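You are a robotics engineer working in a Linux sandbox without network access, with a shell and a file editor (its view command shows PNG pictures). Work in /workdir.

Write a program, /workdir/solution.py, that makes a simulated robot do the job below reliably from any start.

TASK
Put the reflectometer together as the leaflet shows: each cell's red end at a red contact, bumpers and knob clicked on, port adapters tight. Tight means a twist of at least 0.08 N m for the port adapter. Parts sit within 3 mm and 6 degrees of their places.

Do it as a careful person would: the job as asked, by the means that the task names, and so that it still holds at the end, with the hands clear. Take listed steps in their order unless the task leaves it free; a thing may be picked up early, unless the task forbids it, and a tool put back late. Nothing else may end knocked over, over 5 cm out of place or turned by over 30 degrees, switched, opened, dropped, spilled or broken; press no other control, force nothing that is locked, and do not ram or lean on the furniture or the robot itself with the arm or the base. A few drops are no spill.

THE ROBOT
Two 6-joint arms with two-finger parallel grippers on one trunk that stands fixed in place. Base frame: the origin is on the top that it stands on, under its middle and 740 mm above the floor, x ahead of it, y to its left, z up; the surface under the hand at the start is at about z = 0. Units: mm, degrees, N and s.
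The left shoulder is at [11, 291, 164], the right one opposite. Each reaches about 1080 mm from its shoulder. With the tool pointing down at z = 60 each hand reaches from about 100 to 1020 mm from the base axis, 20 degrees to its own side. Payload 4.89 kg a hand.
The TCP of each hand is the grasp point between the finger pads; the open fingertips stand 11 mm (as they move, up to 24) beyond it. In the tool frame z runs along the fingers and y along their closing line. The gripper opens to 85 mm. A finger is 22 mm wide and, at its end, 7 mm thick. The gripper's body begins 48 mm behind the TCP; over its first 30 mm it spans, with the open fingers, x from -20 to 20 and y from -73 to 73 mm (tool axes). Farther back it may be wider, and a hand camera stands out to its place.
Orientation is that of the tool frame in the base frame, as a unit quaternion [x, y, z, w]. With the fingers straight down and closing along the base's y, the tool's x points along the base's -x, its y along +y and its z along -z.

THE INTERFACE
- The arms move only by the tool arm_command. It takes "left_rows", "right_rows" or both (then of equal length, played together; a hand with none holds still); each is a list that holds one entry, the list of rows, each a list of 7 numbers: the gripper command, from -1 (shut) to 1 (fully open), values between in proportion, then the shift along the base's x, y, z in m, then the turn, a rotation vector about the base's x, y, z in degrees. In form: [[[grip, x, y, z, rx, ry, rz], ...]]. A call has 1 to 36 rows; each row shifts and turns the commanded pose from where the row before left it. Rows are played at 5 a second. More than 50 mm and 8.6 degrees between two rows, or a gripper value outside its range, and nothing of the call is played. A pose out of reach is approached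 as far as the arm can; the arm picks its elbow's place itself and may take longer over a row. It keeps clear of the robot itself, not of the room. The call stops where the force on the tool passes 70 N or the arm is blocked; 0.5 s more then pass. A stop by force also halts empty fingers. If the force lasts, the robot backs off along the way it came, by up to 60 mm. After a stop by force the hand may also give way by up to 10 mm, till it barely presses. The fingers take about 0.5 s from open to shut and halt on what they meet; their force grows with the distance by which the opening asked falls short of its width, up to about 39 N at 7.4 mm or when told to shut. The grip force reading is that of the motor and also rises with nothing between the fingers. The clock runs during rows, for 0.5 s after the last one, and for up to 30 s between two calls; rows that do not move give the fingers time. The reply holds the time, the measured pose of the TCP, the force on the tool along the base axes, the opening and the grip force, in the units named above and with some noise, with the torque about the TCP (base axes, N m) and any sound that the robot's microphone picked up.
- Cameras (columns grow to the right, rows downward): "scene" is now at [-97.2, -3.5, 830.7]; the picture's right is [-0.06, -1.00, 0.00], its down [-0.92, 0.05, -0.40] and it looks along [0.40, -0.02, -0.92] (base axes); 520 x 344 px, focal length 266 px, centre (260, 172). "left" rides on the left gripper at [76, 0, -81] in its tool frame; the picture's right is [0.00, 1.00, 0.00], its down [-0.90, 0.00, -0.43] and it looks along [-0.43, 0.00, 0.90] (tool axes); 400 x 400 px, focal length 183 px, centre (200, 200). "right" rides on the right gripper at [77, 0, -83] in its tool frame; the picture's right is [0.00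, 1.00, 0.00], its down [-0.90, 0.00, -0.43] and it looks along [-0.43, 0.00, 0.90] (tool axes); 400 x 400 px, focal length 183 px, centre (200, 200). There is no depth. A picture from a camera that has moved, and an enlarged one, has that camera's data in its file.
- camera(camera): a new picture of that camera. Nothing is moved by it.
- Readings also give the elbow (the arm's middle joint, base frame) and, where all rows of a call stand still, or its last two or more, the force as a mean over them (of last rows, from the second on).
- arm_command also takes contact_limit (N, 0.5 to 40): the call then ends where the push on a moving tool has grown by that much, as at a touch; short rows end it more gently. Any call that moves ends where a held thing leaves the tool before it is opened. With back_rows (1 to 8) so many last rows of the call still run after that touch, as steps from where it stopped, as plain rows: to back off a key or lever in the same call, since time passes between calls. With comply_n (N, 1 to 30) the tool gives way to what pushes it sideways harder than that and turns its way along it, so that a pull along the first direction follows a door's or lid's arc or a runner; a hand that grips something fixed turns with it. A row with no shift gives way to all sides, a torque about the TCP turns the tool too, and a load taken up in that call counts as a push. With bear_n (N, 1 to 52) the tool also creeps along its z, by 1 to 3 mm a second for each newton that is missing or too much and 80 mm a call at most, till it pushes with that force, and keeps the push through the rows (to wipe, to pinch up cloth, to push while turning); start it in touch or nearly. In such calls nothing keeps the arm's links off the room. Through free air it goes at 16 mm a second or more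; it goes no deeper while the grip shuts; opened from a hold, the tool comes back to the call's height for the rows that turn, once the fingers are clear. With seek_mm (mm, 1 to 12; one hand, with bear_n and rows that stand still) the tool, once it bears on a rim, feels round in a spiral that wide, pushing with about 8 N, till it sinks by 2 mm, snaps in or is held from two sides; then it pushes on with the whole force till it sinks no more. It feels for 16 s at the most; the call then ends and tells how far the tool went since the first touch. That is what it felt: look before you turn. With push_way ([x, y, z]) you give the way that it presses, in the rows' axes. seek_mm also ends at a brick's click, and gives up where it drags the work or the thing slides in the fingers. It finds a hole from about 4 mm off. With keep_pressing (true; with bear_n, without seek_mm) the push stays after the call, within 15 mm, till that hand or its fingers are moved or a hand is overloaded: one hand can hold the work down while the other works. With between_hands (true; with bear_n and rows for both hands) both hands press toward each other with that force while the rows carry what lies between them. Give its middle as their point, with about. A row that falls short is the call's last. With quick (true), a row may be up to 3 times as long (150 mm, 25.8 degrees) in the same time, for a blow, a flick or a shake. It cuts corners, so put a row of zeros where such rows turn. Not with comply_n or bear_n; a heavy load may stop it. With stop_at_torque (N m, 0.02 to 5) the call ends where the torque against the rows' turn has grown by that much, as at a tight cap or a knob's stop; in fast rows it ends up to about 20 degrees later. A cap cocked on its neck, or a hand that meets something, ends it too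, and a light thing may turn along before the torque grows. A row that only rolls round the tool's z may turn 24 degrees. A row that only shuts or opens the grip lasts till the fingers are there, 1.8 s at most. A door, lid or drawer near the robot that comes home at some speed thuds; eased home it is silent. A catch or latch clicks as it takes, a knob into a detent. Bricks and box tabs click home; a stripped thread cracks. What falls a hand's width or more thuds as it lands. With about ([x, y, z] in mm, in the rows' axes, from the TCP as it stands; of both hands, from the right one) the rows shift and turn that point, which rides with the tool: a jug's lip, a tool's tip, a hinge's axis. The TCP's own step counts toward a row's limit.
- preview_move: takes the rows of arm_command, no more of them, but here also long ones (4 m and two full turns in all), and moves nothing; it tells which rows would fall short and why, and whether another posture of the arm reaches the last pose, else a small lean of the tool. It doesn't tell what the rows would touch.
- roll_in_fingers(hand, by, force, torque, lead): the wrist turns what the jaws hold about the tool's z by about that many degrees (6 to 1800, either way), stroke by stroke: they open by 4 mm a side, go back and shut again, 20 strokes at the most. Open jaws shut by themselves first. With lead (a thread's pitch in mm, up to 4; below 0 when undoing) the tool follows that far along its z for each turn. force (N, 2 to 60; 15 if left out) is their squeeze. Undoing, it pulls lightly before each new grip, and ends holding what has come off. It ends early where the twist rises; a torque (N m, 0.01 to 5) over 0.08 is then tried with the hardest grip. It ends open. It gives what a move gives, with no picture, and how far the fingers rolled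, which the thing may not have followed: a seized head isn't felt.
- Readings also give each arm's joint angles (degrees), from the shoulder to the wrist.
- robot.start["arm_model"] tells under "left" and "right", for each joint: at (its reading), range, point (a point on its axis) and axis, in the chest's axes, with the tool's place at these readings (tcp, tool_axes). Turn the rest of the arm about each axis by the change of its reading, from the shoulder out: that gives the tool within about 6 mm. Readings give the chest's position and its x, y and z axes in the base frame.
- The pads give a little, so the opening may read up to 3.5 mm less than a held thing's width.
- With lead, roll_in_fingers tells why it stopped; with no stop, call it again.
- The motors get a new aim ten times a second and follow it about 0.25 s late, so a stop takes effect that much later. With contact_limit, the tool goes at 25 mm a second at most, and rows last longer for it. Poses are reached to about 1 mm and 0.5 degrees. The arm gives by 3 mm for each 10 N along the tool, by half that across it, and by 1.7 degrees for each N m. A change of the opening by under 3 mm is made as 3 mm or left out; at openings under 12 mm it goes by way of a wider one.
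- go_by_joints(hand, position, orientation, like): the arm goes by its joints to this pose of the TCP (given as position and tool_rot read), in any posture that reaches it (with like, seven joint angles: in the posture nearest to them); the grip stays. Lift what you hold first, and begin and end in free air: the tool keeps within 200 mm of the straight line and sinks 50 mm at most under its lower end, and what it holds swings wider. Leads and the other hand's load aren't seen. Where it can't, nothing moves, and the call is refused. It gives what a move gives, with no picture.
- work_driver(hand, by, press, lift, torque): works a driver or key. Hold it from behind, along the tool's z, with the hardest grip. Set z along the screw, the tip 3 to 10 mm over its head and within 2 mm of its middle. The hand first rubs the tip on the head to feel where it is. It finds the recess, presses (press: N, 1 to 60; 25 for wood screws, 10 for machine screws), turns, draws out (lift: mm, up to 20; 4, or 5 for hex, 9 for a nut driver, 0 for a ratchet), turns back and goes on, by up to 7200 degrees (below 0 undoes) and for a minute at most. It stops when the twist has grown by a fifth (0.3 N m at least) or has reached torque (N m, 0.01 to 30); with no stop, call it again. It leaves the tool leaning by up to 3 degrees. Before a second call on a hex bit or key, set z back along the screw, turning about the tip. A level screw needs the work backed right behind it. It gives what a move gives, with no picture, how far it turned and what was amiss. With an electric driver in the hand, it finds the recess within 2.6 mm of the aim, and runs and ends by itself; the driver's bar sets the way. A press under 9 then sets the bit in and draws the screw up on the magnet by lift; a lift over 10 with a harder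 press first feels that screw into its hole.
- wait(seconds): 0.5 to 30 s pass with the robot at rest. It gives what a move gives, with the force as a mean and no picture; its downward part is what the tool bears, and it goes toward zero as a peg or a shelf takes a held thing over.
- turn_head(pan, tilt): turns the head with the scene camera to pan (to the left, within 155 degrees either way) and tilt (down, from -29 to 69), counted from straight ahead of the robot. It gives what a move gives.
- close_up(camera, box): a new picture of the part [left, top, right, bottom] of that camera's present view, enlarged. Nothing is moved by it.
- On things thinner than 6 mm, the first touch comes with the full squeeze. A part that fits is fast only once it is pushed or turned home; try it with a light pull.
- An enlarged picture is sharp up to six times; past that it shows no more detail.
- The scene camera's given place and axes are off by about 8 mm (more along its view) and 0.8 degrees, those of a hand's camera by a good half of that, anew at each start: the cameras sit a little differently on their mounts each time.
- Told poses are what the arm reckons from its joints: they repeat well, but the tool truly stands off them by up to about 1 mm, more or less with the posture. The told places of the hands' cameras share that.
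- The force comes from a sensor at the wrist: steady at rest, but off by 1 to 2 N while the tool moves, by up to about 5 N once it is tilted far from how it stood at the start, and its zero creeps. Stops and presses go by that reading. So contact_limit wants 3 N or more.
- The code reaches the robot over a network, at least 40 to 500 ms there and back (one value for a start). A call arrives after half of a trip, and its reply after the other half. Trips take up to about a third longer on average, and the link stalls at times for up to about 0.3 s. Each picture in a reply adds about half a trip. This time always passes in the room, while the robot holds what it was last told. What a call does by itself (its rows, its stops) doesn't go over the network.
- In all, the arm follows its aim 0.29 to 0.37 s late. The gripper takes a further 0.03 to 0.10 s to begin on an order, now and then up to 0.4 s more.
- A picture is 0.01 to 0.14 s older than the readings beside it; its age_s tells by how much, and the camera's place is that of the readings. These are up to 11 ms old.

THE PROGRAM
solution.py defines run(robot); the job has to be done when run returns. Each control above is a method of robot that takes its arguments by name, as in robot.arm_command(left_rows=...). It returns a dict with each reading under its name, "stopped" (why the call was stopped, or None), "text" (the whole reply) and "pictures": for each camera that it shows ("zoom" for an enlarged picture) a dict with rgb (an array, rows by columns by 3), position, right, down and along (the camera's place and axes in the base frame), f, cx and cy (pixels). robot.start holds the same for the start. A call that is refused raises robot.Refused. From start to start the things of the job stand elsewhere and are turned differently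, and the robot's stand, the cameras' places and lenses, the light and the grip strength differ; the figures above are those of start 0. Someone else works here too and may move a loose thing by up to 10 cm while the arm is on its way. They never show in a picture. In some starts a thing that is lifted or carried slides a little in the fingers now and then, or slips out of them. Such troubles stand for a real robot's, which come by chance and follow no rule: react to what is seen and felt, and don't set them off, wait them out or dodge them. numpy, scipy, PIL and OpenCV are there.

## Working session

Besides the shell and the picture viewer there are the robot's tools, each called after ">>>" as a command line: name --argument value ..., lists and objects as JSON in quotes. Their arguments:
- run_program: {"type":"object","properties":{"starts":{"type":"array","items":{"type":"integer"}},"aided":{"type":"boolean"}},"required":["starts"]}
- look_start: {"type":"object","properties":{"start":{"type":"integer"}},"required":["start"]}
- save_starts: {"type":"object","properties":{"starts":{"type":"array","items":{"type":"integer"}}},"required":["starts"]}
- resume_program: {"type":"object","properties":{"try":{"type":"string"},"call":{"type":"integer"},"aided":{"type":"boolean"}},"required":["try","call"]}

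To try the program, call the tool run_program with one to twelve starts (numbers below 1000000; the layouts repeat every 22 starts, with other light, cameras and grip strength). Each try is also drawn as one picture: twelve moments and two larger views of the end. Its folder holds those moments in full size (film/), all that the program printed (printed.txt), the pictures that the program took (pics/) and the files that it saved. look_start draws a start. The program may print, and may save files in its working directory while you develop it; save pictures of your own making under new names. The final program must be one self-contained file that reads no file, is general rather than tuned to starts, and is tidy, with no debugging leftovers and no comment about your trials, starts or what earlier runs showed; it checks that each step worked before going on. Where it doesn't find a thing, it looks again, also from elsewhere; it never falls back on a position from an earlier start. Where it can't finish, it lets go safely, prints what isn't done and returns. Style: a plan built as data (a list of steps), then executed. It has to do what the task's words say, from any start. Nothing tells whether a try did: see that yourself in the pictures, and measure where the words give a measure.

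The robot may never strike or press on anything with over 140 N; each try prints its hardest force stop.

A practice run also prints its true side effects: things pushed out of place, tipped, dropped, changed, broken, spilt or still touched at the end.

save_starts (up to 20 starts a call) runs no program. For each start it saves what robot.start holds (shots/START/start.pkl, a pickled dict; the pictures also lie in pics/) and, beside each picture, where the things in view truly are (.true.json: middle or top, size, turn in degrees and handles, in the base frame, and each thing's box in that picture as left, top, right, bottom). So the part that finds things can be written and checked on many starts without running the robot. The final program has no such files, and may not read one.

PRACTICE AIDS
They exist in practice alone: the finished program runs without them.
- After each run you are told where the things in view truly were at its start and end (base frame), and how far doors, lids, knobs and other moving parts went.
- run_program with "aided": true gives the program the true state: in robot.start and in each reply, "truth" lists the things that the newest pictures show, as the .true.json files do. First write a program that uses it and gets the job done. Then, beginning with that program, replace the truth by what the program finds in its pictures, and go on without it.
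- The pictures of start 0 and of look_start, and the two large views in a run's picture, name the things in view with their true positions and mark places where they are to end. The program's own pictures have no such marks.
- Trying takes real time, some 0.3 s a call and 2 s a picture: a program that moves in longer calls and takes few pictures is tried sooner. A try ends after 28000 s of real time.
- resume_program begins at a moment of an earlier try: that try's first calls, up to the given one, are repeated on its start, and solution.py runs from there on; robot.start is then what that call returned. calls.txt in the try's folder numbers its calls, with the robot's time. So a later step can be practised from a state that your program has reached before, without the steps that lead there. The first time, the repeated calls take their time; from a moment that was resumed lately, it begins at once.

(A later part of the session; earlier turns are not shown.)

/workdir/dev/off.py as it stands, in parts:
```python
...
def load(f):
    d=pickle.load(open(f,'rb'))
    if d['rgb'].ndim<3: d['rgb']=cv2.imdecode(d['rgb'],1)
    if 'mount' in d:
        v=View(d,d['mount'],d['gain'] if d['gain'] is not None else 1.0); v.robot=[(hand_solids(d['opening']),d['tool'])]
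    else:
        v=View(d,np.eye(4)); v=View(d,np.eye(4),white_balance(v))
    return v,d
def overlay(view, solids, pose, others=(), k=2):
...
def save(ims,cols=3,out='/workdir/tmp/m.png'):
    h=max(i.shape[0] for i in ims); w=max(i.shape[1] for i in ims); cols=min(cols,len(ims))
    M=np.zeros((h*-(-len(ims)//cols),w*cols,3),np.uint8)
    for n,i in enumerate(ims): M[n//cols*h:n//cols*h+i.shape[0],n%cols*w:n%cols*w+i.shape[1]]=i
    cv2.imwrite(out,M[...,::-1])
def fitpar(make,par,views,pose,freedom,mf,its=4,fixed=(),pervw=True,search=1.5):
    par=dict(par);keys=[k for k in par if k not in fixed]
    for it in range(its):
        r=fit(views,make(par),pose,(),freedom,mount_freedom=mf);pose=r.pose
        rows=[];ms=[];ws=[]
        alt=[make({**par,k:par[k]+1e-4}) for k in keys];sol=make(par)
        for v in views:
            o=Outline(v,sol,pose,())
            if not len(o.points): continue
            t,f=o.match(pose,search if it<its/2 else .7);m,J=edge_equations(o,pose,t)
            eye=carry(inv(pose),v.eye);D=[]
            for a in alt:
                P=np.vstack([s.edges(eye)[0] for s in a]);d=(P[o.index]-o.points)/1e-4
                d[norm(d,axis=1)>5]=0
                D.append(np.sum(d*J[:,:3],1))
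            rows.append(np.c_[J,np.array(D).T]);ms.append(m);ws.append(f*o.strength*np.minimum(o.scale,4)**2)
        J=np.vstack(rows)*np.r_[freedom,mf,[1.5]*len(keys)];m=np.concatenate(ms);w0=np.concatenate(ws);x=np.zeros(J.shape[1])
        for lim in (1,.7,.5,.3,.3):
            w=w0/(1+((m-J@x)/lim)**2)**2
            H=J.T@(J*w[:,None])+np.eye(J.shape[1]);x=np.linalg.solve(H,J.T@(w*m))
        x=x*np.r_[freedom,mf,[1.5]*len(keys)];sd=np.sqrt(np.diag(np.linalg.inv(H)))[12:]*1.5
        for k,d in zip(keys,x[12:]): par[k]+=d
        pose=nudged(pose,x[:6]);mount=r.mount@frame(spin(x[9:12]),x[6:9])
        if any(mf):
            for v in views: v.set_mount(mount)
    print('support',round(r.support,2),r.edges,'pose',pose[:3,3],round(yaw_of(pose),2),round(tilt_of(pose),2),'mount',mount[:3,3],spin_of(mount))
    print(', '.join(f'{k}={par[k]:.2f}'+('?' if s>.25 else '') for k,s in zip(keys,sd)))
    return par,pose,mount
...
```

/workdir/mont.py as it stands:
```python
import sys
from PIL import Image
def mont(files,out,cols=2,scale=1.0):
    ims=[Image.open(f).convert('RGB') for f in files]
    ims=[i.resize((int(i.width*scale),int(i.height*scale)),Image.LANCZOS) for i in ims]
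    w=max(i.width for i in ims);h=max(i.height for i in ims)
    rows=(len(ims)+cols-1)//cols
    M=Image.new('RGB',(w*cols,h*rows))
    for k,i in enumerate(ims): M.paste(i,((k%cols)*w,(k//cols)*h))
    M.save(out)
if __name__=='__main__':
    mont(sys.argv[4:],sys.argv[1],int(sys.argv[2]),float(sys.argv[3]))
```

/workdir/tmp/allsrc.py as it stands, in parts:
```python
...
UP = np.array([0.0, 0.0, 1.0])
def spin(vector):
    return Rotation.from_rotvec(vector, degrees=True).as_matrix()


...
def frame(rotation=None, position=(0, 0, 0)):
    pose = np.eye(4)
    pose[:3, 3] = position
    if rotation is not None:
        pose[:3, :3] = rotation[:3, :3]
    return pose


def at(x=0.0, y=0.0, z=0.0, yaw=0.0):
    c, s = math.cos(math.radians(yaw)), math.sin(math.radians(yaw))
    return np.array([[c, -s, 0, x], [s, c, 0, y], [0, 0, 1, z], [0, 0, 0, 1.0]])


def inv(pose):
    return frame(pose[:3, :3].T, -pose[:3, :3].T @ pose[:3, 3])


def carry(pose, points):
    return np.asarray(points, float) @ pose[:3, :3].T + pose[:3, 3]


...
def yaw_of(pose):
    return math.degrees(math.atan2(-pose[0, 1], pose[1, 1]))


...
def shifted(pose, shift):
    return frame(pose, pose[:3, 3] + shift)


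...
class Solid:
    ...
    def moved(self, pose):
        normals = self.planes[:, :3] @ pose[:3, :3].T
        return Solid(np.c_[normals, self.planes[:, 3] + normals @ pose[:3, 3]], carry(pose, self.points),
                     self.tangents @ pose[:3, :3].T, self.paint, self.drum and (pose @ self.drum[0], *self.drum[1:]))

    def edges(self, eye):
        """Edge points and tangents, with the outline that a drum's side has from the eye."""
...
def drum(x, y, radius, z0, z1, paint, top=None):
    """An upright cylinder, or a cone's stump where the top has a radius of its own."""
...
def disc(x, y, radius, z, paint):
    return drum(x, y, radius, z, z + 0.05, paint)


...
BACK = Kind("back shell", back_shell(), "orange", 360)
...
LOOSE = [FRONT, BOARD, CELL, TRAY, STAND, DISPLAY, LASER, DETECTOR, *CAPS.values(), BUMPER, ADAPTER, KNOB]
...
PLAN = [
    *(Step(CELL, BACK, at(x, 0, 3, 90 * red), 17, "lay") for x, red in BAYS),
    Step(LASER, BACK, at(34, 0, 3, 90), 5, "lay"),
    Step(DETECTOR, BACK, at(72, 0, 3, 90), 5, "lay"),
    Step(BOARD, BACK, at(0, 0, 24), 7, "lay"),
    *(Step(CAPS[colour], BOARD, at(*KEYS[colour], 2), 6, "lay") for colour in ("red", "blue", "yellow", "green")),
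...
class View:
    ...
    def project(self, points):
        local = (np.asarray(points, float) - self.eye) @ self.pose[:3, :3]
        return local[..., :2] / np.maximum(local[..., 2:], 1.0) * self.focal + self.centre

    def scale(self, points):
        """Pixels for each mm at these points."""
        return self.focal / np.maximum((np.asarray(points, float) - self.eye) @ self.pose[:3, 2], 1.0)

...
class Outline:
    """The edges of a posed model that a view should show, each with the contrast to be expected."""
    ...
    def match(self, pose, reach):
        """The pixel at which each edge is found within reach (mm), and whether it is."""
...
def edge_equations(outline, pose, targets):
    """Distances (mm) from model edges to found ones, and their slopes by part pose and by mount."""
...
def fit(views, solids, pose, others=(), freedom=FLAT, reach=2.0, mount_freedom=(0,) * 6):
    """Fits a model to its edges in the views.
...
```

```bash
cd /workdir; W=420 ./lg 015 | grep -v '^trim\| [rl] 2  \['
```

```text
    #3 t425/6 r 8 lim3 [208.1 322.5 36.1] F [0.0 0.8 1.0] Tz 0.01 o 30.40 0.10 row 8  TOUCH 
    #5 t428/8 r 1  [208.1 322.2 37.1] F [-0.5 0.8 -0.1] Tz 0.02 o 19.90 25.80  
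    #6 t431/11 r 12  [228.2 302.1 107.3] F [-0.2 0.8 -2.0] Tz -0.01 o 19.90 26.10  
up 0.77 <0.15 0.00 -0.85 y0.04 t0.23> [-0.23 0.07 0.04] [-0.09 -0.01 -0.01]
    #8 t436/17 r 17  [173.0 16.5 101.3] F [-0.4 1.6 -0.9] Tz 0.00 o 19.90 26.10  
work <262.90 21.13 -0.18 y-78.67 t0.16> 0.65 1358
    #10 t439/21 r 9  [300.2 41.5 101.3] F [-1.3 0.8 -2.7] Tz -0.01 o 19.90 25.50  
in hand front shell 0.75 335 tool axes [-0.19 -0.46 0.85] [0.03 -0.11 -0.21]
    #13 t442/24 r 4 lim5 [299.7 41.7 84.0] F [-0.6 0.9 -0.8] Tz 0.02 o 19.90 25.50  
    #14 t446/31 r 19 lim4 [299.8 41.3 64.3] F [-0.1 0.6 -1.1] Tz -0.02 o 19.90 25.90 row 19  TOUCH 
proud -0.33 [0.22 -0.20]
    #16 t448/34 r 1  [299.8 41.2 64.2] F [-0.3 0.7 -0.1] Tz 0.01 o 27.30 0.00  
    #17 t450/35 r 5  [299.7 42.1 90.3] F [-0.6 1.1 -0.9] Tz -0.01 o 27.30 0.00  
work <263.02 20.26 -0.04 y-78.96 t0.05> 0.72 417
inspect front shell <-0.66 0.38 -0.15 y0.11 t0.20> 0.74 364
=== step 13 corner bumper call 19
pick corner bumper <395.83 51.79 0.00 y180.00 t0.00> right grip(0,0,y0,w24) 0 True 8.24 [41.17 563.31 26.68 48.83 0.00 0.00] room 134.95
    #21 t455/41 r 8  [395.6 121.6 94.8] F [-0.7 1.0 -0.2] Tz 0.01 o 33.10 0.00  
sighted corner bumper <397.24 50.85 0.00 y180.00 t0.00> 0.89 off [1.41 -0.94 0.00]
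    #23 t457/43 r 7  [397.0 50.2 95.1] F [-0.4 1.7 -1.1] Tz 0.00 o 33.10 0.10  
    #24 t461/45 r 14 lim5 [397.1 50.3 26.4] F [0.0 1.0 0.5] Tz 0.02 o 33.10 0.00  
    #25 t462/46 r 1  [397.1 50.2 26.1] F [-0.4 1.2 -0.2] Tz 0.00 o 22.20 25.50  
delivery cost 6.84
    #26 t467/51 r 18  [336.9 -65.6 94.4] F [0.4 1.2 -0.8] Tz -0.01 o 22.20 25.80  
in hand corner bumper 0.82 86 tool axes [-0.75 0.02 1.57] [0.03 -0.36 0.00]
work <261.52 19.89 -1.11 y-78.89 t0.07> 0.66 372
    #30 t470/56 r 5 lim5 [335.7 -66.1 71.6] F [0.0 0.9 -0.1] Tz 0.00 o 22.20 25.50  
    #34 t477/65 r 14 lim4 [335.7 -65.4 60.0] F [0.1 1.3 0.6] Tz 0.00 o 23.00 25.60 row 13  TOUCH 
proud 2.01 [-0.18 0.45]
    #35 t480/71 r 10 {'bear_n': 30} [335.9 -65.5 50.0] F [-3.1 -3.3 27.5] Tz 0.06 o 23.00 25.70  {'heard': 'snap'}
proud [0.02 0.35 -7.99]
    #36 t482/75 r 1  [335.9 -65.5 49.9] F [-0.6 0.8 -0.3] Tz 0.02 o 30.40 0.10  
    #37 t484/76 r 6  [335.4 -65.8 93.1] F [-0.8 1.2 -1.2] Tz 0.00 o 30.40 0.20  
work <261.07 19.99 -1.30 y-78.70 t0.02> 0.67 369
inspect corner bumper <1.10 1.21 -9.27 y-45.13 t0.15> 0.36 110
=== step 14 corner bumper call 39
pick corner bumper <404.65 -56.00 0.00 y180.00 t0.00> right grip(0,0,y0,w24) 0 True 9.13 [31.05 482.96 26.68 118.95 0.00 0.00] room 136.23
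    #41 t488/82 r 6  [343.7 -21.8 92.6] F [-0.4 0.6 -0.8] Tz -0.01 o 33.10 0.10  
sighted corner bumper <407.06 -53.70 0.00 y180.00 t0.00> 0.90 off [2.41 2.30 0.00]
    #43 t490/84 r 7  [406.9 -54.0 93.4] F [-1.6 0.4 -0.8] Tz 0.00 o 33.10 0.10  
    #44 t494/85 r 14 lim5 [407.0 -53.6 26.2] F [-0.6 1.0 -0.2] Tz 0.01 o 33.10 0.10  
    #45 t495/87 r 1  [407.0 -53.6 26.0] F [-0.4 1.3 -0.2] Tz 0.00 o 22.20 25.80  
delivery cost 8.36
    #46 t500/91 r 17  [186.5 104.5 93.1] F [0.0 0.9 -0.5] Tz 0.00 o 22.20 26.00  
in hand corner bumper 0.79 83 tool axes [-2.34 -0.25 2.00] [-0.03 -0.38 0.00]
work <263.73 20.74 -0.34 y-79.08 t0.01> 0.64 397
    #50 t503/96 r 5 lim5 [189.9 106.4 71.6] F [-0.9 1.2 -0.3] Tz 0.00 o 22.20 25.60  
    #51 t506/101 r 14 lim4 [190.6 106.8 59.9] F [-0.4 1.3 0.2] Tz 0.01 o 23.00 25.40 row 12  TOUCH 
proud 1.24 [0.49 0.38]
    #52 t509/108 r 10 {'bear_n': 30} [190.4 106.9 50.3] F [-4.8 -4.3 31.3] Tz -0.05 o 23.00 25.90  {'heard': 'snap'}
proud [0.29 0.48 -8.36]
    #53 t511/111 r 1  [190.4 106.8 50.3] F [-0.8 0.7 -0.4] Tz 0.01 o 30.40 0.00  
    #54 t513/112 r 6  [190.2 105.9 93.8] F [-0.6 0.8 -0.8] Tz 0.01 o 30.40 0.00  
work <263.92 20.78 -0.38 y-79.19 t0.02> 0.58 378
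inspect corner bumper <-0.32 0.33 -7.28 y-104.78 t0.21> 0.32 107
=== step 15 corner bumper call 56
pick corner bumper <395.55 140.21 0.00 y18.43 t0.00> right grip(0,0,y0,w24) 0 True 9.32 [47.23 639.03 26.68 91.20 0.00 0.00] room 132.09
    #58 t518/117 r 10  [342.6 186.4 93.4] F [-0.4 0.7 -0.6] Tz -0.01 o 33.10 0.00  
sighted corner bumper <395.98 140.18 0.00 y18.43 t0.00> 0.91 off [0.43 -0.03 0.00]
    #60 t520/119 r 7  [395.9 139.6 93.4] F [-0.9 1.2 -0.6] Tz -0.01 o 33.10 0.00  
    #61 t524/121 r 14 lim5 [396.0 139.8 26.4] F [-0.1 0.8 -0.3] Tz 0.01 o 33.10 0.10  
    #62 t525/122 r 1  [396.0 139.8 26.3] F [-0.7 1.7 -1.0] Tz 0.01 o 22.60 25.70  
delivery cost 9.92
    #63 t531/128 r 21  [300.7 127.3 94.7] F [-0.5 0.3 -1.1] Tz -0.01 o 22.60 25.70  
in hand corner bumper 0.88 85 tool axes [-2.76 -0.09 1.90] [0.02 -0.64 0.00]
work <263.69 20.27 -0.27 y-79.28 t0.02> 0.77 367
    #67 t534/133 r 5 lim5 [300.4 126.5 72.5] F [-0.5 0.7 -0.4] Tz 0.01 o 24.20 25.80  
    #71 t541/141 r 14 lim4 [300.1 126.8 60.3] F [-0.7 0.9 -0.1] Tz 0.01 o 24.20 25.10 row 13  TOUCH 
proud 1.27 [-0.23 0.04]
    #72 t544/148 r 10 {'bear_n': 30} [300.6 128.3 49.8] F [-3.7 -0.9 29.4] Tz 0.07 o 23.80 26.20  {'heard': 'snap'}
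proud [0.27 1.54 -9.23]
    #73 t545/151 r 1  [300.6 128.2 49.8] F [-0.9 0.8 -0.1] Tz 0.00 o 30.80 0.00  
    #74 t547/152 r 6  [300.2 126.1 91.8] F [-0.6 1.2 -1.4] Tz -0.02 o 30.80 0.10  
work <263.81 20.42 -0.28 y-79.35 t0.03> 0.73 322
inspect corner bumper <-0.70 -0.11 -7.50 y15.14 t0.21> 0.28 107
=== step 16 corner bumper call 77
pick corner bumper <476.10 9.29 0.00 y180.00 t0.00> right grip(0,0,y0,w24) 0 True 6.76 [32.93 582.57 26.68 -17.93 0.00 0.00] room 125.87
    #79 t553/159 r 11  [521.1 21.6 94.5] F [-1.0 1.3 -0.1] Tz -0.01 o 33.50 0.10  
sighted corner bumper <473.38 6.00 0.00 y180.00 t0.00> 0.90 off [-2.72 -3.29 0.00]
    #81 t556/161 r 6  [473.5 5.9 94.6] F [0.0 1.5 -0.5] Tz 0.00 o 33.50 0.10  
    #82 t559/163 r 14 lim5 [473.5 6.0 26.2] F [-1.0 0.9 -0.2] Tz -0.01 o 33.50 0.00  
    #83 t560/164 r 1  [473.5 6.0 26.0] F [-0.8 1.3 -0.1] Tz -0.01 o 22.60 25.80  
delivery cost 6.41
    #84 t565/169 r 17  [226.7 -86.7 93.7] F [-0.4 1.2 0.0] Tz 0.01 o 22.60 25.70  
in hand corner bumper 0.70 87 tool axes [-1.14 -0.28 1.95] [0.16 -0.22 -0.00]
work <262.35 21.08 -0.52 y-79.10 t0.04> 0.62 511
    #88 t569/175 r 5 lim5 [225.7 -85.9 71.1] F [-1.0 0.6 -0.2] Tz 0.00 o 23.80 25.70  
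    #92 t575/187 r 14 lim4 [225.9 -85.3 60.6] F [-0.2 0.8 0.5] Tz 0.01 o 23.80 26.00 row 12  TOUCH 
proud 2.12 [-0.06 0.34]
    #93 t578/194 r 10 {'bear_n': 30} [226.6 -83.9 50.5] F [-3.1 -2.0 26.8] Tz 0.05 o 23.00 25.90  {'heard': 'snap'}
proud [0.64 1.74 -7.98]
    #94 t580/198 r 1  [226.6 -83.9 50.5] F [-0.5 1.2 0.0] Tz 0.01 o 30.40 0.00  
    #95 t582/199 r 6  [225.8 -85.6 93.9] F [-0.6 1.3 -0.7] Tz -0.01 o 30.40 0.10  
work <262.57 20.97 -0.25 y-79.24 t0.04> 0.63 528
inspect corner bumper <-0.18 -0.16 -6.84 y-59.81 t0.45> 0.24 109
=== step 17 port adapter call 97
pick port adapter <456.10 -192.22 0.00 y138.81 t0.00> right grip(0,0,y0,w19.5) 0 True 6.51 [12.83 436.78 26.88 5.98 0.00 0.00] room 120.20
    #99 t588/207 r 13  [521.2 -170.8 93.9] F [-1.1 1.1 -0.9] Tz 0.00 o 30.40 0.10  
sighted port adapter <454.75 -193.79 0.00 y138.81 t0.00> 1.00 off [-1.36 -1.57 0.00]
    #101 t590/209 r 7  [453.8 -194.6 93.6] F [-0.3 1.5 -0.6] Tz -0.01 o 30.40 0.00  
    #102 t594/211 r 14 lim5 [454.0 -195.1 26.6] F [-1.1 1.3 0.1] Tz 0.01 o 30.40 0.00  
    #103 t595/212 r 1  [454.0 -195.1 26.7] F [-1.6 0.8 0.4] Tz 0.00 o 18.30 26.00  
delivery cost 6.08
    #104 t601/218 r 21  [291.0 82.0 95.2] F [-0.3 0.5 -1.4] Tz -0.01 o 18.30 25.00  
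in hand port adapter 0.69 79 tool axes [0.98 -0.09 -0.53] [0.12 0.07 -0.00]
work <263.64 20.14 0.09 y-79.16 t0.06> 0.71 682
    #108 t604/223 r 3 lim5 [292.0 81.1 83.8] F [-0.6 1.1 -0.3] Tz 0.01 o 18.30 25.90  
    #110 t607/229 r 10 lim4 [293.2 82.4 80.6] F [-0.7 0.7 -0.2] Tz -0.01 o 18.30 26.10 row 6  TOUCH 
proud 4.81 [0.46 0.07]
    #111 t677/352 r 0 {'by': 1800 'force': 20 'torque': 0.14 'lead': 1} [292.2 83.0 76.8] F [-0.9 1.4 -0.4] Tz 0.01 o 28.90 0.00 the twist at the wrist rose to the torque asked for {'fingers rolled': 1056.0 'strokes': 8}
proud [-0.54 0.67 1.01]
    #112 t678/353 r 1  [292.2 83.0 76.7] F [-0.8 1.7 -0.3] Tz 0.01 o 35.90 0.00  
    #113 t680/354 r 4  [292.3 83.0 95.1] F [-0.7 1.7 -0.9] Tz 0.00 o 35.90 0.10  
work <264.40 20.64 0.66 y-79.25 t0.11> 0.65 798
inspect port adapter <0.70 -0.56 0.90 y164.12 t1.09> 0.75 84
=== step 18 port adapter call 115
pick port adapter <357.68 -352.42 0.00 y90.00 t0.00> right grip(0,0,y0,w19.5) 0 True 7.20 [-13.27 274.25 26.88 -91.73 0.00 0.00] room 116.00
    #117 t688/362 r 23  [339.5 -419.6 109.8] F [0.0 2.2 -0.7] Tz 0.01 o 28.90 0.00  
sighted port adapter <357.02 -351.93 0.00 y90.00 t0.00> 1.00 off [-0.66 0.49 0.00]
    #119 t691/364 r 7  [357.2 -352.0 109.8] F [-0.5 1.0 -0.5] Tz 0.00 o 28.90 0.10  
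    #120 t695/367 r 17 lim5 [357.7 -352.1 28.5] F [-1.1 1.4 0.0] Tz 0.01 o 28.90 0.10  
    #121 t696/367 r 1  [357.0 -352.0 27.8] F [-0.4 1.5 -0.2] Tz 0.00 o 19.50 26.40  
delivery cost 4.00
    #122 t702/374 r 24  [300.8 44.4 111.5] F [-0.7 0.8 -1.1] Tz 0.00 o 19.50 25.70  
in hand port adapter 0.80 84 tool axes [0.56 1.11 -0.59] [-0.05 0.14 -0.00]
work <264.28 20.55 0.28 y-79.25 t0.06> 0.63 621
    #126 t706/379 r 6 lim5 [300.9 44.1 86.2] F [-0.5 1.7 -0.9] Tz 0.00 o 19.50 26.10  
    #130 t712/385 r 10 lim4 [300.7 43.7 81.4] F [-0.2 2.2 -0.3] Tz 0.00 o 18.70 25.30 row 6  TOUCH 
proud 4.32 [-0.12 -0.75]
    #131 t772/502 r 0 {'by': 1800 'force': 20 'torque': 0.14 'lead': 1} [300.8 43.4 78.0] F [-0.8 1.7 -0.6] Tz 0.00 o 28.90 0.10  {'fingers rolled': 920.0 'strokes': 6}
proud [-0.02 -1.05 0.92]
    #132 t773/504 r 1  [300.8 43.4 78.0] F [-0.5 1.5 -0.5] Tz -0.01 o 35.90 0.10  
    #133 t775/505 r 5  [300.7 43.2 108.6] F [-0.7 1.0 -0.3] Tz -0.01 o 35.90 0.10  
work <264.77 20.72 0.59 y-79.51 t0.07> 0.63 782
inspect port adapter <1.37 -0.13 0.45 y175.80 t0.63> 0.77 81
=== step 19 jog knob call 135
pick jog knob <447.28 -257.50 0.00 y161.57 t0.00> right grip(0,0,y0,w23.5) 0 True 3.74 [4.14 397.99 26.71 -142.58 0.00 0.00] room 133.25
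    #137 t782/512 r 16  [394.4 -304.0 108.8] F [-0.8 2.0 -0.4] Tz -0.01 o 32.80 0.10  
sighted jog knob <451.09 -254.56 0.00 y161.57 t0.00> 0.16 off [3.82 2.94 0.00]
```

```bash
cd /workdir; python3 mont.py tmp/m.png 4 0.9 runs/015_start24/fit/{0138,0100,0105,0135,0134,0064,0076,0009}.jpg
```

```text
(no output)
```

View /workdir/tmp/m.png

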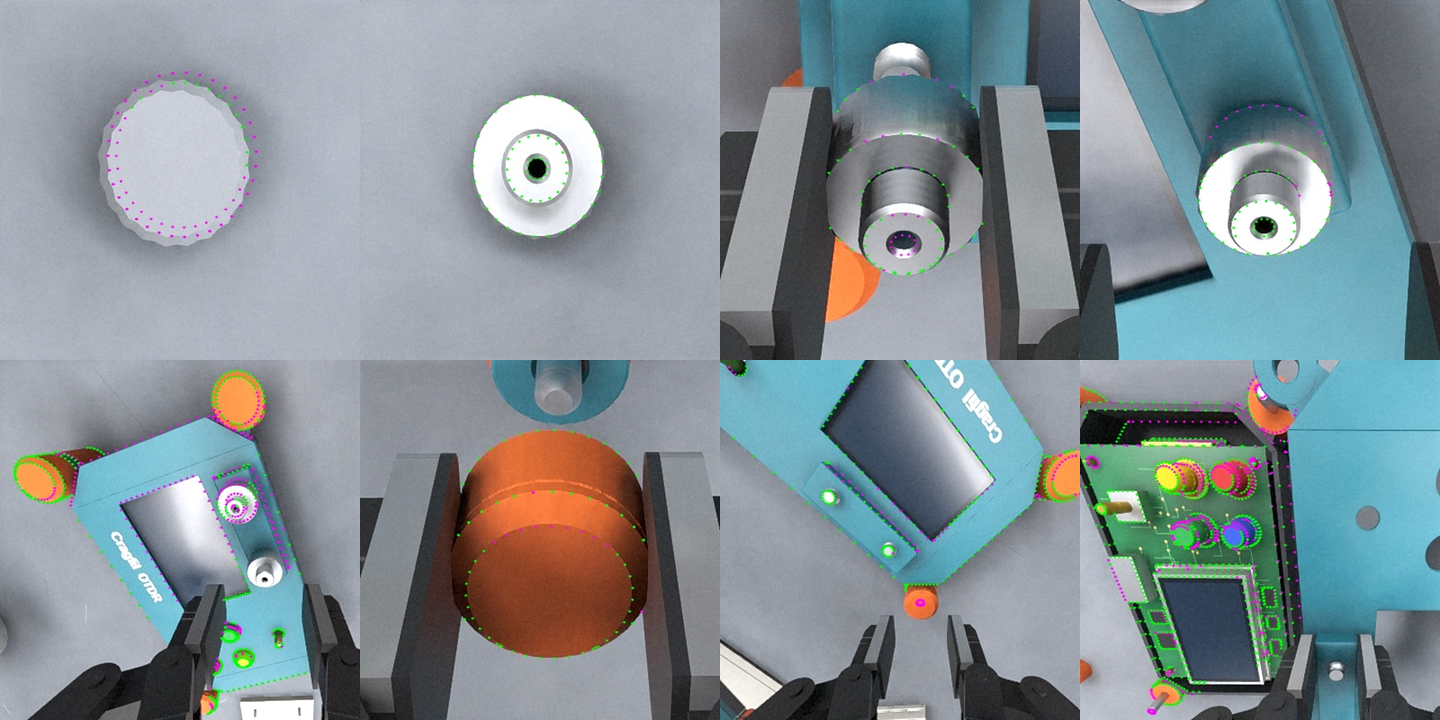

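```bash
cd /workdir; cat >> dev/off.py <<'E'
import re
KINDS={k.name:k for k in LOOSE+[BACK]}
def state_bodies(s, skip=None):
    out=[([so.moved(p) for n,p in s['fitted'] for so in KINDS[n].solids], s['work'])]
    return out+[(KINDS[n].solids,p) for n,p,c in s['loose'] if skip is None or norm((p-skip)[:2,3])>12]
def gather(name, runs):
    """(view, pose, others, tag) for each logged look at a kind"""
    out=[]
    for r in runs:
        r=glob.glob('/workdir/runs/%s*'%r)[0]; L=open(r+'/log.txt').read().splitlines()
        for i,l in enumerate(L):
            if re.match('(sighted|in hand|inspect) .*'+name,l):
                n=re.search(r'fit/(\d+)',L[i+1]).group(1); v,d=load(r+'/rec/%s.pkl'%n); s=d['state']
                kn=re.match(r'(?:sighted|in hand|inspect) ([a-z ]*[a-z])',l).group(1)
                if l.startswith('in hand'): p=d['tool']@d['hold']
                else:
                    x,y,z,yaw=map(float,re.search(r'<(\S+) (\S+) (\S+) y(\S+)',l).groups()); p=at(x,y,0,yaw)
                    if l.startswith('inspect'):
                        st=PLAN[len(s['fitted'])-1]; w=s['work']; p=at(*w[:2,3],0,yaw_of(w))@dict(s['fitted'])[st.base.name]@st.seat@at(0,0,0,yaw)
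                out.append((v,p,state_bodies(s,p if l.startswith('sighted') else None),kn,l.split()[0]))
    return out
def fitdims(make,par,data,its=6,free=(3,3,.3,.1,.1,3),fixed=()):
    par=dict(par);keys=[k for k in par if k not in fixed];poses=[d[1] for d in data]
    for it in range(its):
        rows=[];ms=[];ws=[];sup=[]
        for j,(v,_,others,kn,tag) in enumerate(data):
            sol=make(par,kn); r=fit([v],sol,shifted(poses[j],UP*(data[j][1]-poses[j])[2,3]),others,free); poses[j]=pose=r.pose; sup.append(r.support)
            o=Outline(v,sol,pose,others)
            if not len(o.points): continue
            t,f=o.match(pose,1.3 if it<its/2 else .6);m,J=edge_equations(o,pose,t)
            eye=carry(inv(pose),v.eye);D=[]
            for k in keys:
                P=np.vstack([s.edges(eye)[0] for s in make({**par,k:par[k]+1e-4},kn)]);d=(P[o.index]-o.points)/1e-4
                d[norm(d,axis=1)>5]=0; D.append(np.sum(d*J[:,:3],1))
            A=np.zeros((len(m),6*len(data)));A[:,6*j:6*j+6]=J[:,:6]*free*[1,1,.3,1,1,1]
            rows.append(np.c_[np.array(D).T*1.5,A]);ms.append(m);ws.append(f*o.strength*np.minimum(o.scale,4)**2)
        J=np.vstack(rows);m=np.concatenate(ms);w0=np.concatenate(ws);x=np.zeros(J.shape[1])
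        for lim in (1,.7,.5,.3,.3):
            w=w0/(1+((m-J@x)/lim)**2)**2;H=J.T@(J*w[:,None])+np.eye(J.shape[1]);x=np.linalg.solve(H,J.T@(w*m))
        sd=np.sqrt(np.diag(np.linalg.inv(H)))*1.5
        for k,d in zip(keys,x*1.5): par[k]+=d
    print('support',np.array(sup),'dz',np.array([(p-d[1])[2,3] for p,d in zip(poses,data)]))
    print(', '.join(f'{k}={par[k]:.2f}'+('?' if s>.25 else '') for k,s in zip(keys,sd)))
    return par,[overlay(d[0],make(par,d[3]),p,d[2],1) for d,p in zip(data,poses)]
E
cat > tmp/t6.py <<'E'
exec(open('/workdir/dev/off.py').read())
R=['008_start24','008_start1','013','015']
ims=[]
def mk(p,n):
    lying = frame(spin([0, 90, 0]), (0, 0, 9))
    return [s.moved(lying) for s in (drum(0,0,p['r'],p['a'],p['b'],"green"),drum(0,0,p['r2'],p['b'],p['c'],"red"),drum(0,0,p['r3'],-32.5,p['a'],"chrome"),drum(0,0,p['r4'],p['c'],32.5,"chrome"))]
par,i=fitdims(mk,dict(r=9,r2=9,a=-32.1,b=19.5,c=31.5,r3=7,r4=3),gather('cell',R),fixed=('a',)); ims+=i[1:2]+i[4:6]
def mk(p,n):
    c=n.split()[0]
    return [drum(0,0,p['r0'],0,p['h0'],c),drum(0,0,p['r'],p['h0'],p['h'],c),drum(0,0,p['r'],p['h'],p['H'],c,p['rt'])]
par,i=fitdims(mk,dict(r0=9,h0=2,r=7,h=16.8,H=19,rt=5.3),gather('(red|blue|yellow) key',R)); ims+=i[-2:]
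def mk(p,n):
    c='orange'
    return [drum(0,0,p['r'],0,p['h'],c),drum(0,0,p['r'],p['h'],p['H'],c,p['rt'])]
par,i=fitdims(mk,dict(r=12,h=13,H=16,rt=9.5),[(d[0],d[1],*d[2:]) for d in gather('bumper',R)]); ims+=i[1:3]
def mk(p,n):
    return [drum(0, 0, p['r'], 0, p['h'], "steel"), drum(0, 0, p['r2'], p['h'], p['H']-1, "chrome"),drum(0, 0, p['r2'], p['H']-1, p['H'], "chrome", p['rt']), disc(0, 0, p['rh'], p['H'], "finger")]
par,i=fitdims(mk,dict(r=9.5,h=12,H=19,r2=5,rt=4.2,rh=1.4),[d for d in gather('adapter',R) if d[4]!='inspect']); ims+=i[1:2]
save(ims,4)
E
python3 tmp/t6.py
```

```text
support [0.98 0.92 0.92 0.92 0.78 0.88 0.86 0.91 0.91 0.97 0.83 0.9 ] dz [-0.05 -0.24  0.14 -0.16 -0.15  0.02  0.06  0.04  0.08  0.08 -0.18  0.1 ]
r=9.21, r2=9.16, b=19.07, c=31.17, r3=6.83?, r4=3.12?
support [0.51 0.7  0.58 0.51 0.72 0.68 0.7  0.5  0.76 0.63] dz [-0.03  0.   -0.01 -0.    0.   -0.02  0.03  0.    0.02  0.02]
r0=9.15, h0=0.13?, r=7.13, h=15.89?, H=18.81?, rt=5.28
support [0.9  0.76 0.76 0.92 0.74 0.87 0.92 0.83 0.85 0.92 0.64 0.75] dz [ 0.01 -0.05  0.07  0.05 -0.11 -0.03  0.01 -0.1   0.04  0.01 -0.02  0.13]
r=12.08, h=12.46, H=15.18, rt=9.49
support [1.   0.73 1.   0.74] dz [-0.    0.01 -0.   -0.02]
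r=9.44, h=12.23?, H=19.33?, r2=5.02, rt=4.41, rh=1.28
```

View /workdir/tmp/m.png

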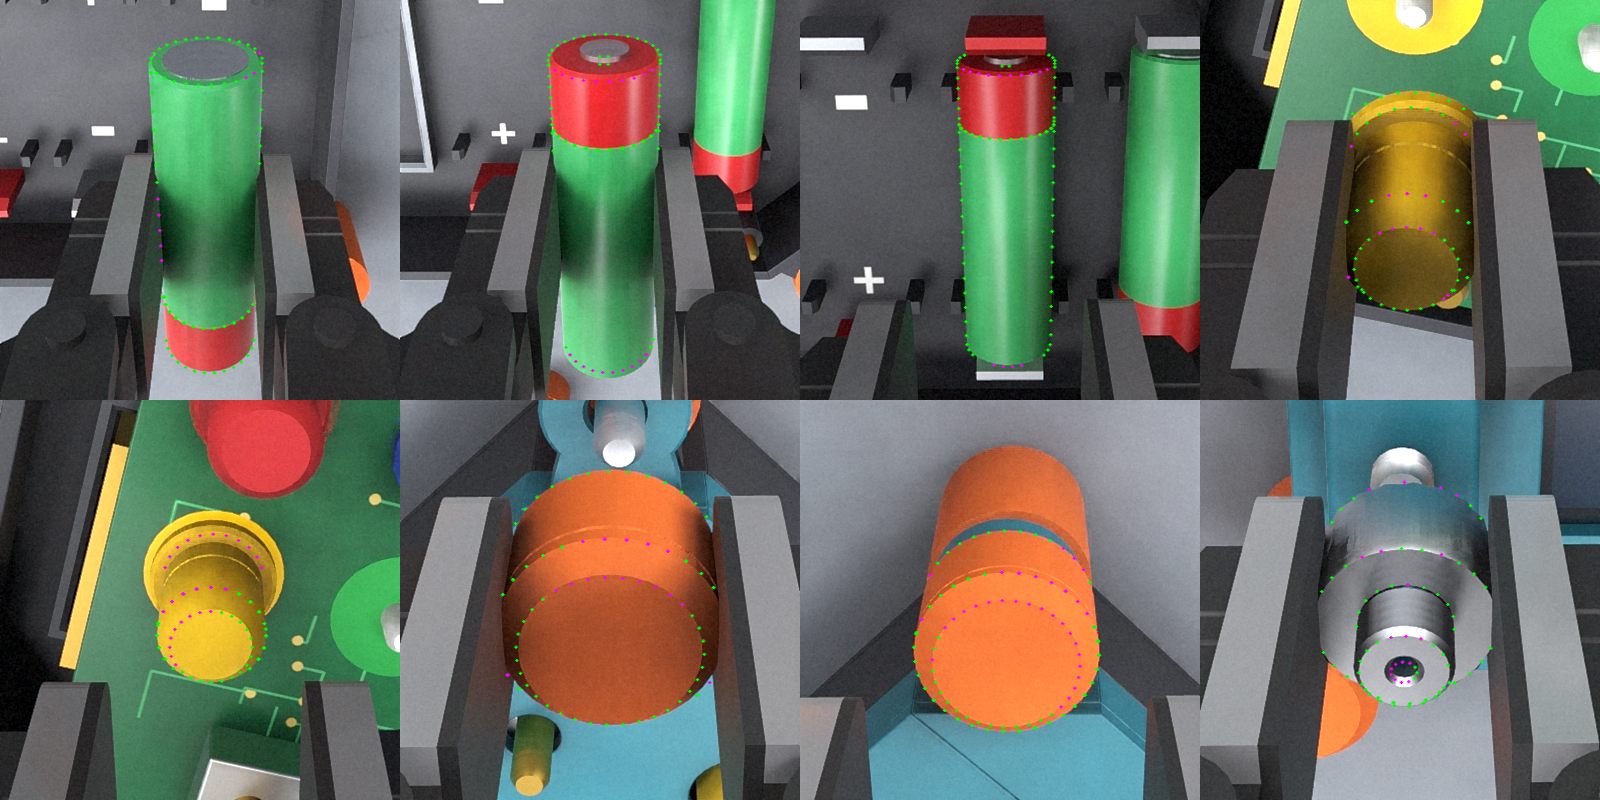

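```bash
cd /workdir; cat > tmp/t6.py <<'E'
exec(open('/workdir/dev/off.py').read())
ims=[]
def crop(f,pt,half,g=1):
    v,d=load(f); p=v.project(pt(d)); h=half*v.scale(pt(d))
    k=200/h; M=np.array([[k,0,200-k*p[0]],[0,k,200-k*p[1]]])
    im=cv2.warpAffine(v.rgb,M,(400,400),flags=cv2.INTER_CUBIC); lo,hi=np.percentile(im[im>0],[1,99.5])
    ims.append(np.clip((im-lo)/(hi-lo)*255,0,255).astype(np.uint8))
blk=lambda d:carry(d['state']['work'],[-36,40,48])
for n in ('0076','0066','0106','0114','0055'): crop('runs/015_start24/rec/%s.pkl'%n,blk,42)
crop('runs/013_start24/rec/0128.pkl',lambda d:carry(at(221.9,282.1,0,1.1),[-36,40,20]),42)
crop('runs/013_start24/rec/0005.pkl',lambda d:[456,304,8],80)
crop('runs/013_start24/rec/0128.pkl',lambda d:carry(at(221.9,282.1,0,1.1),[90,50,8]),30)
save(ims,4)
E
python3 tmp/t6.py
```

```text
Traceback (most recent call last):
  File "/workdir/tmp/t6.py", line 9, in <module>
    for n in ('0076','0066','0106','0114','0055'): crop('runs/015_start24/rec/%s.pkl'%n,blk,42)
                                                   ~~~~^^^^^^^^^^^^^^^^^^^^^^^^^^^^^^^^^^^^^^^^
  File "/workdir/tmp/t6.py", line 4, in crop
    v,d=load(f); p=v.project(pt(d)); h=half*v.scale(pt(d))
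        ~~~~^^^
  File "<string>", line 14, in load
FileNotFoundError: [Errno 2] No such file or directory: 'runs/015_start24/rec/0066.pkl'
```

View /workdir/tmp/m.png

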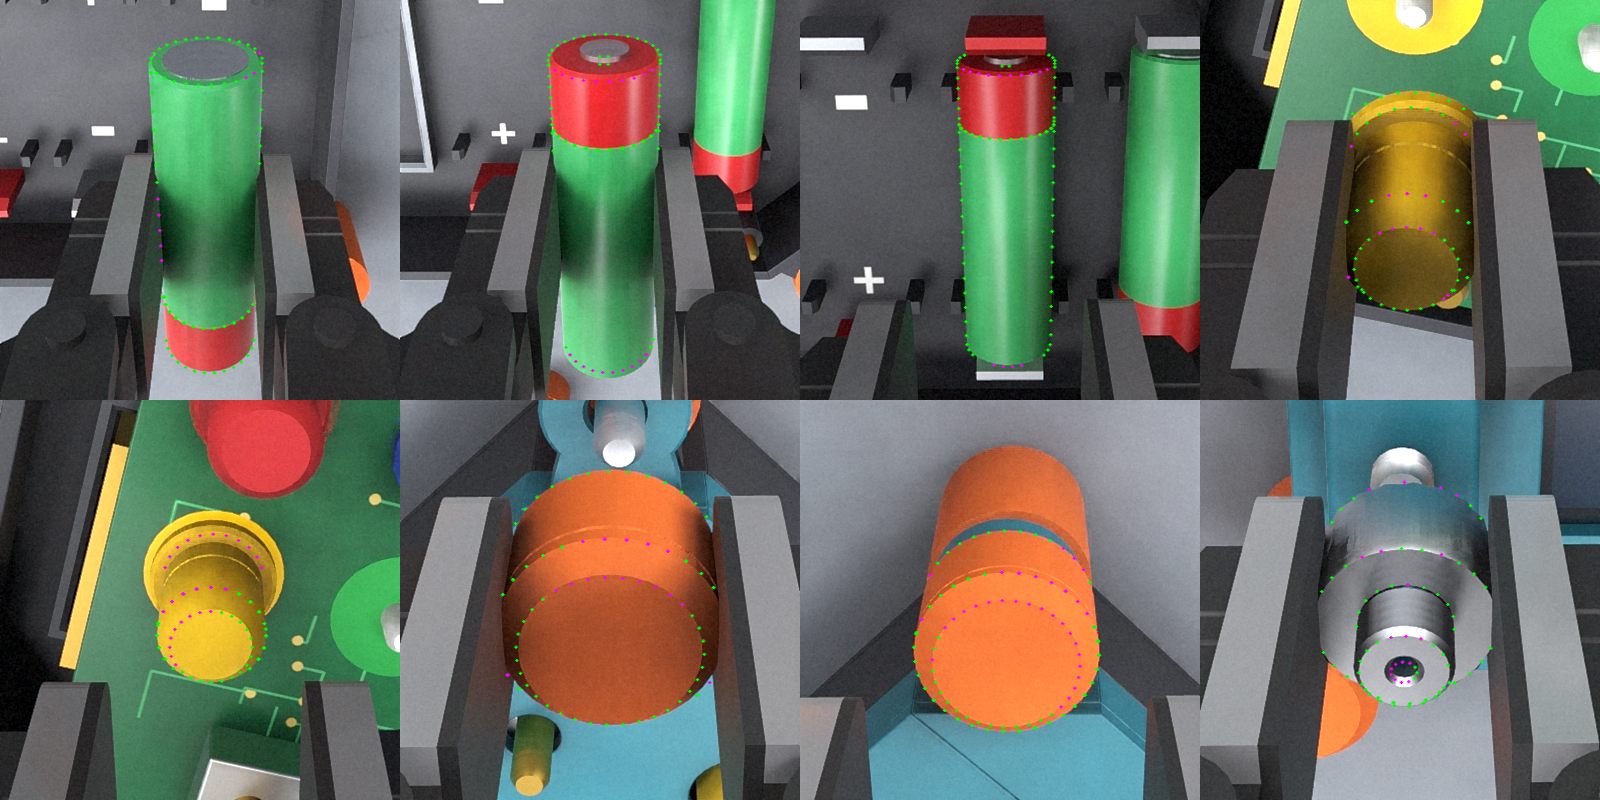

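```bash
cd /workdir; echo "os.path.exists('/workdir/tmp/m.png') and os.remove('/workdir/tmp/m.png')" >> dev/off.py; sed -i "s/'0066'/'0065'/" tmp/t6.py; python3 tmp/t6.py
```

```text
(no output)
```

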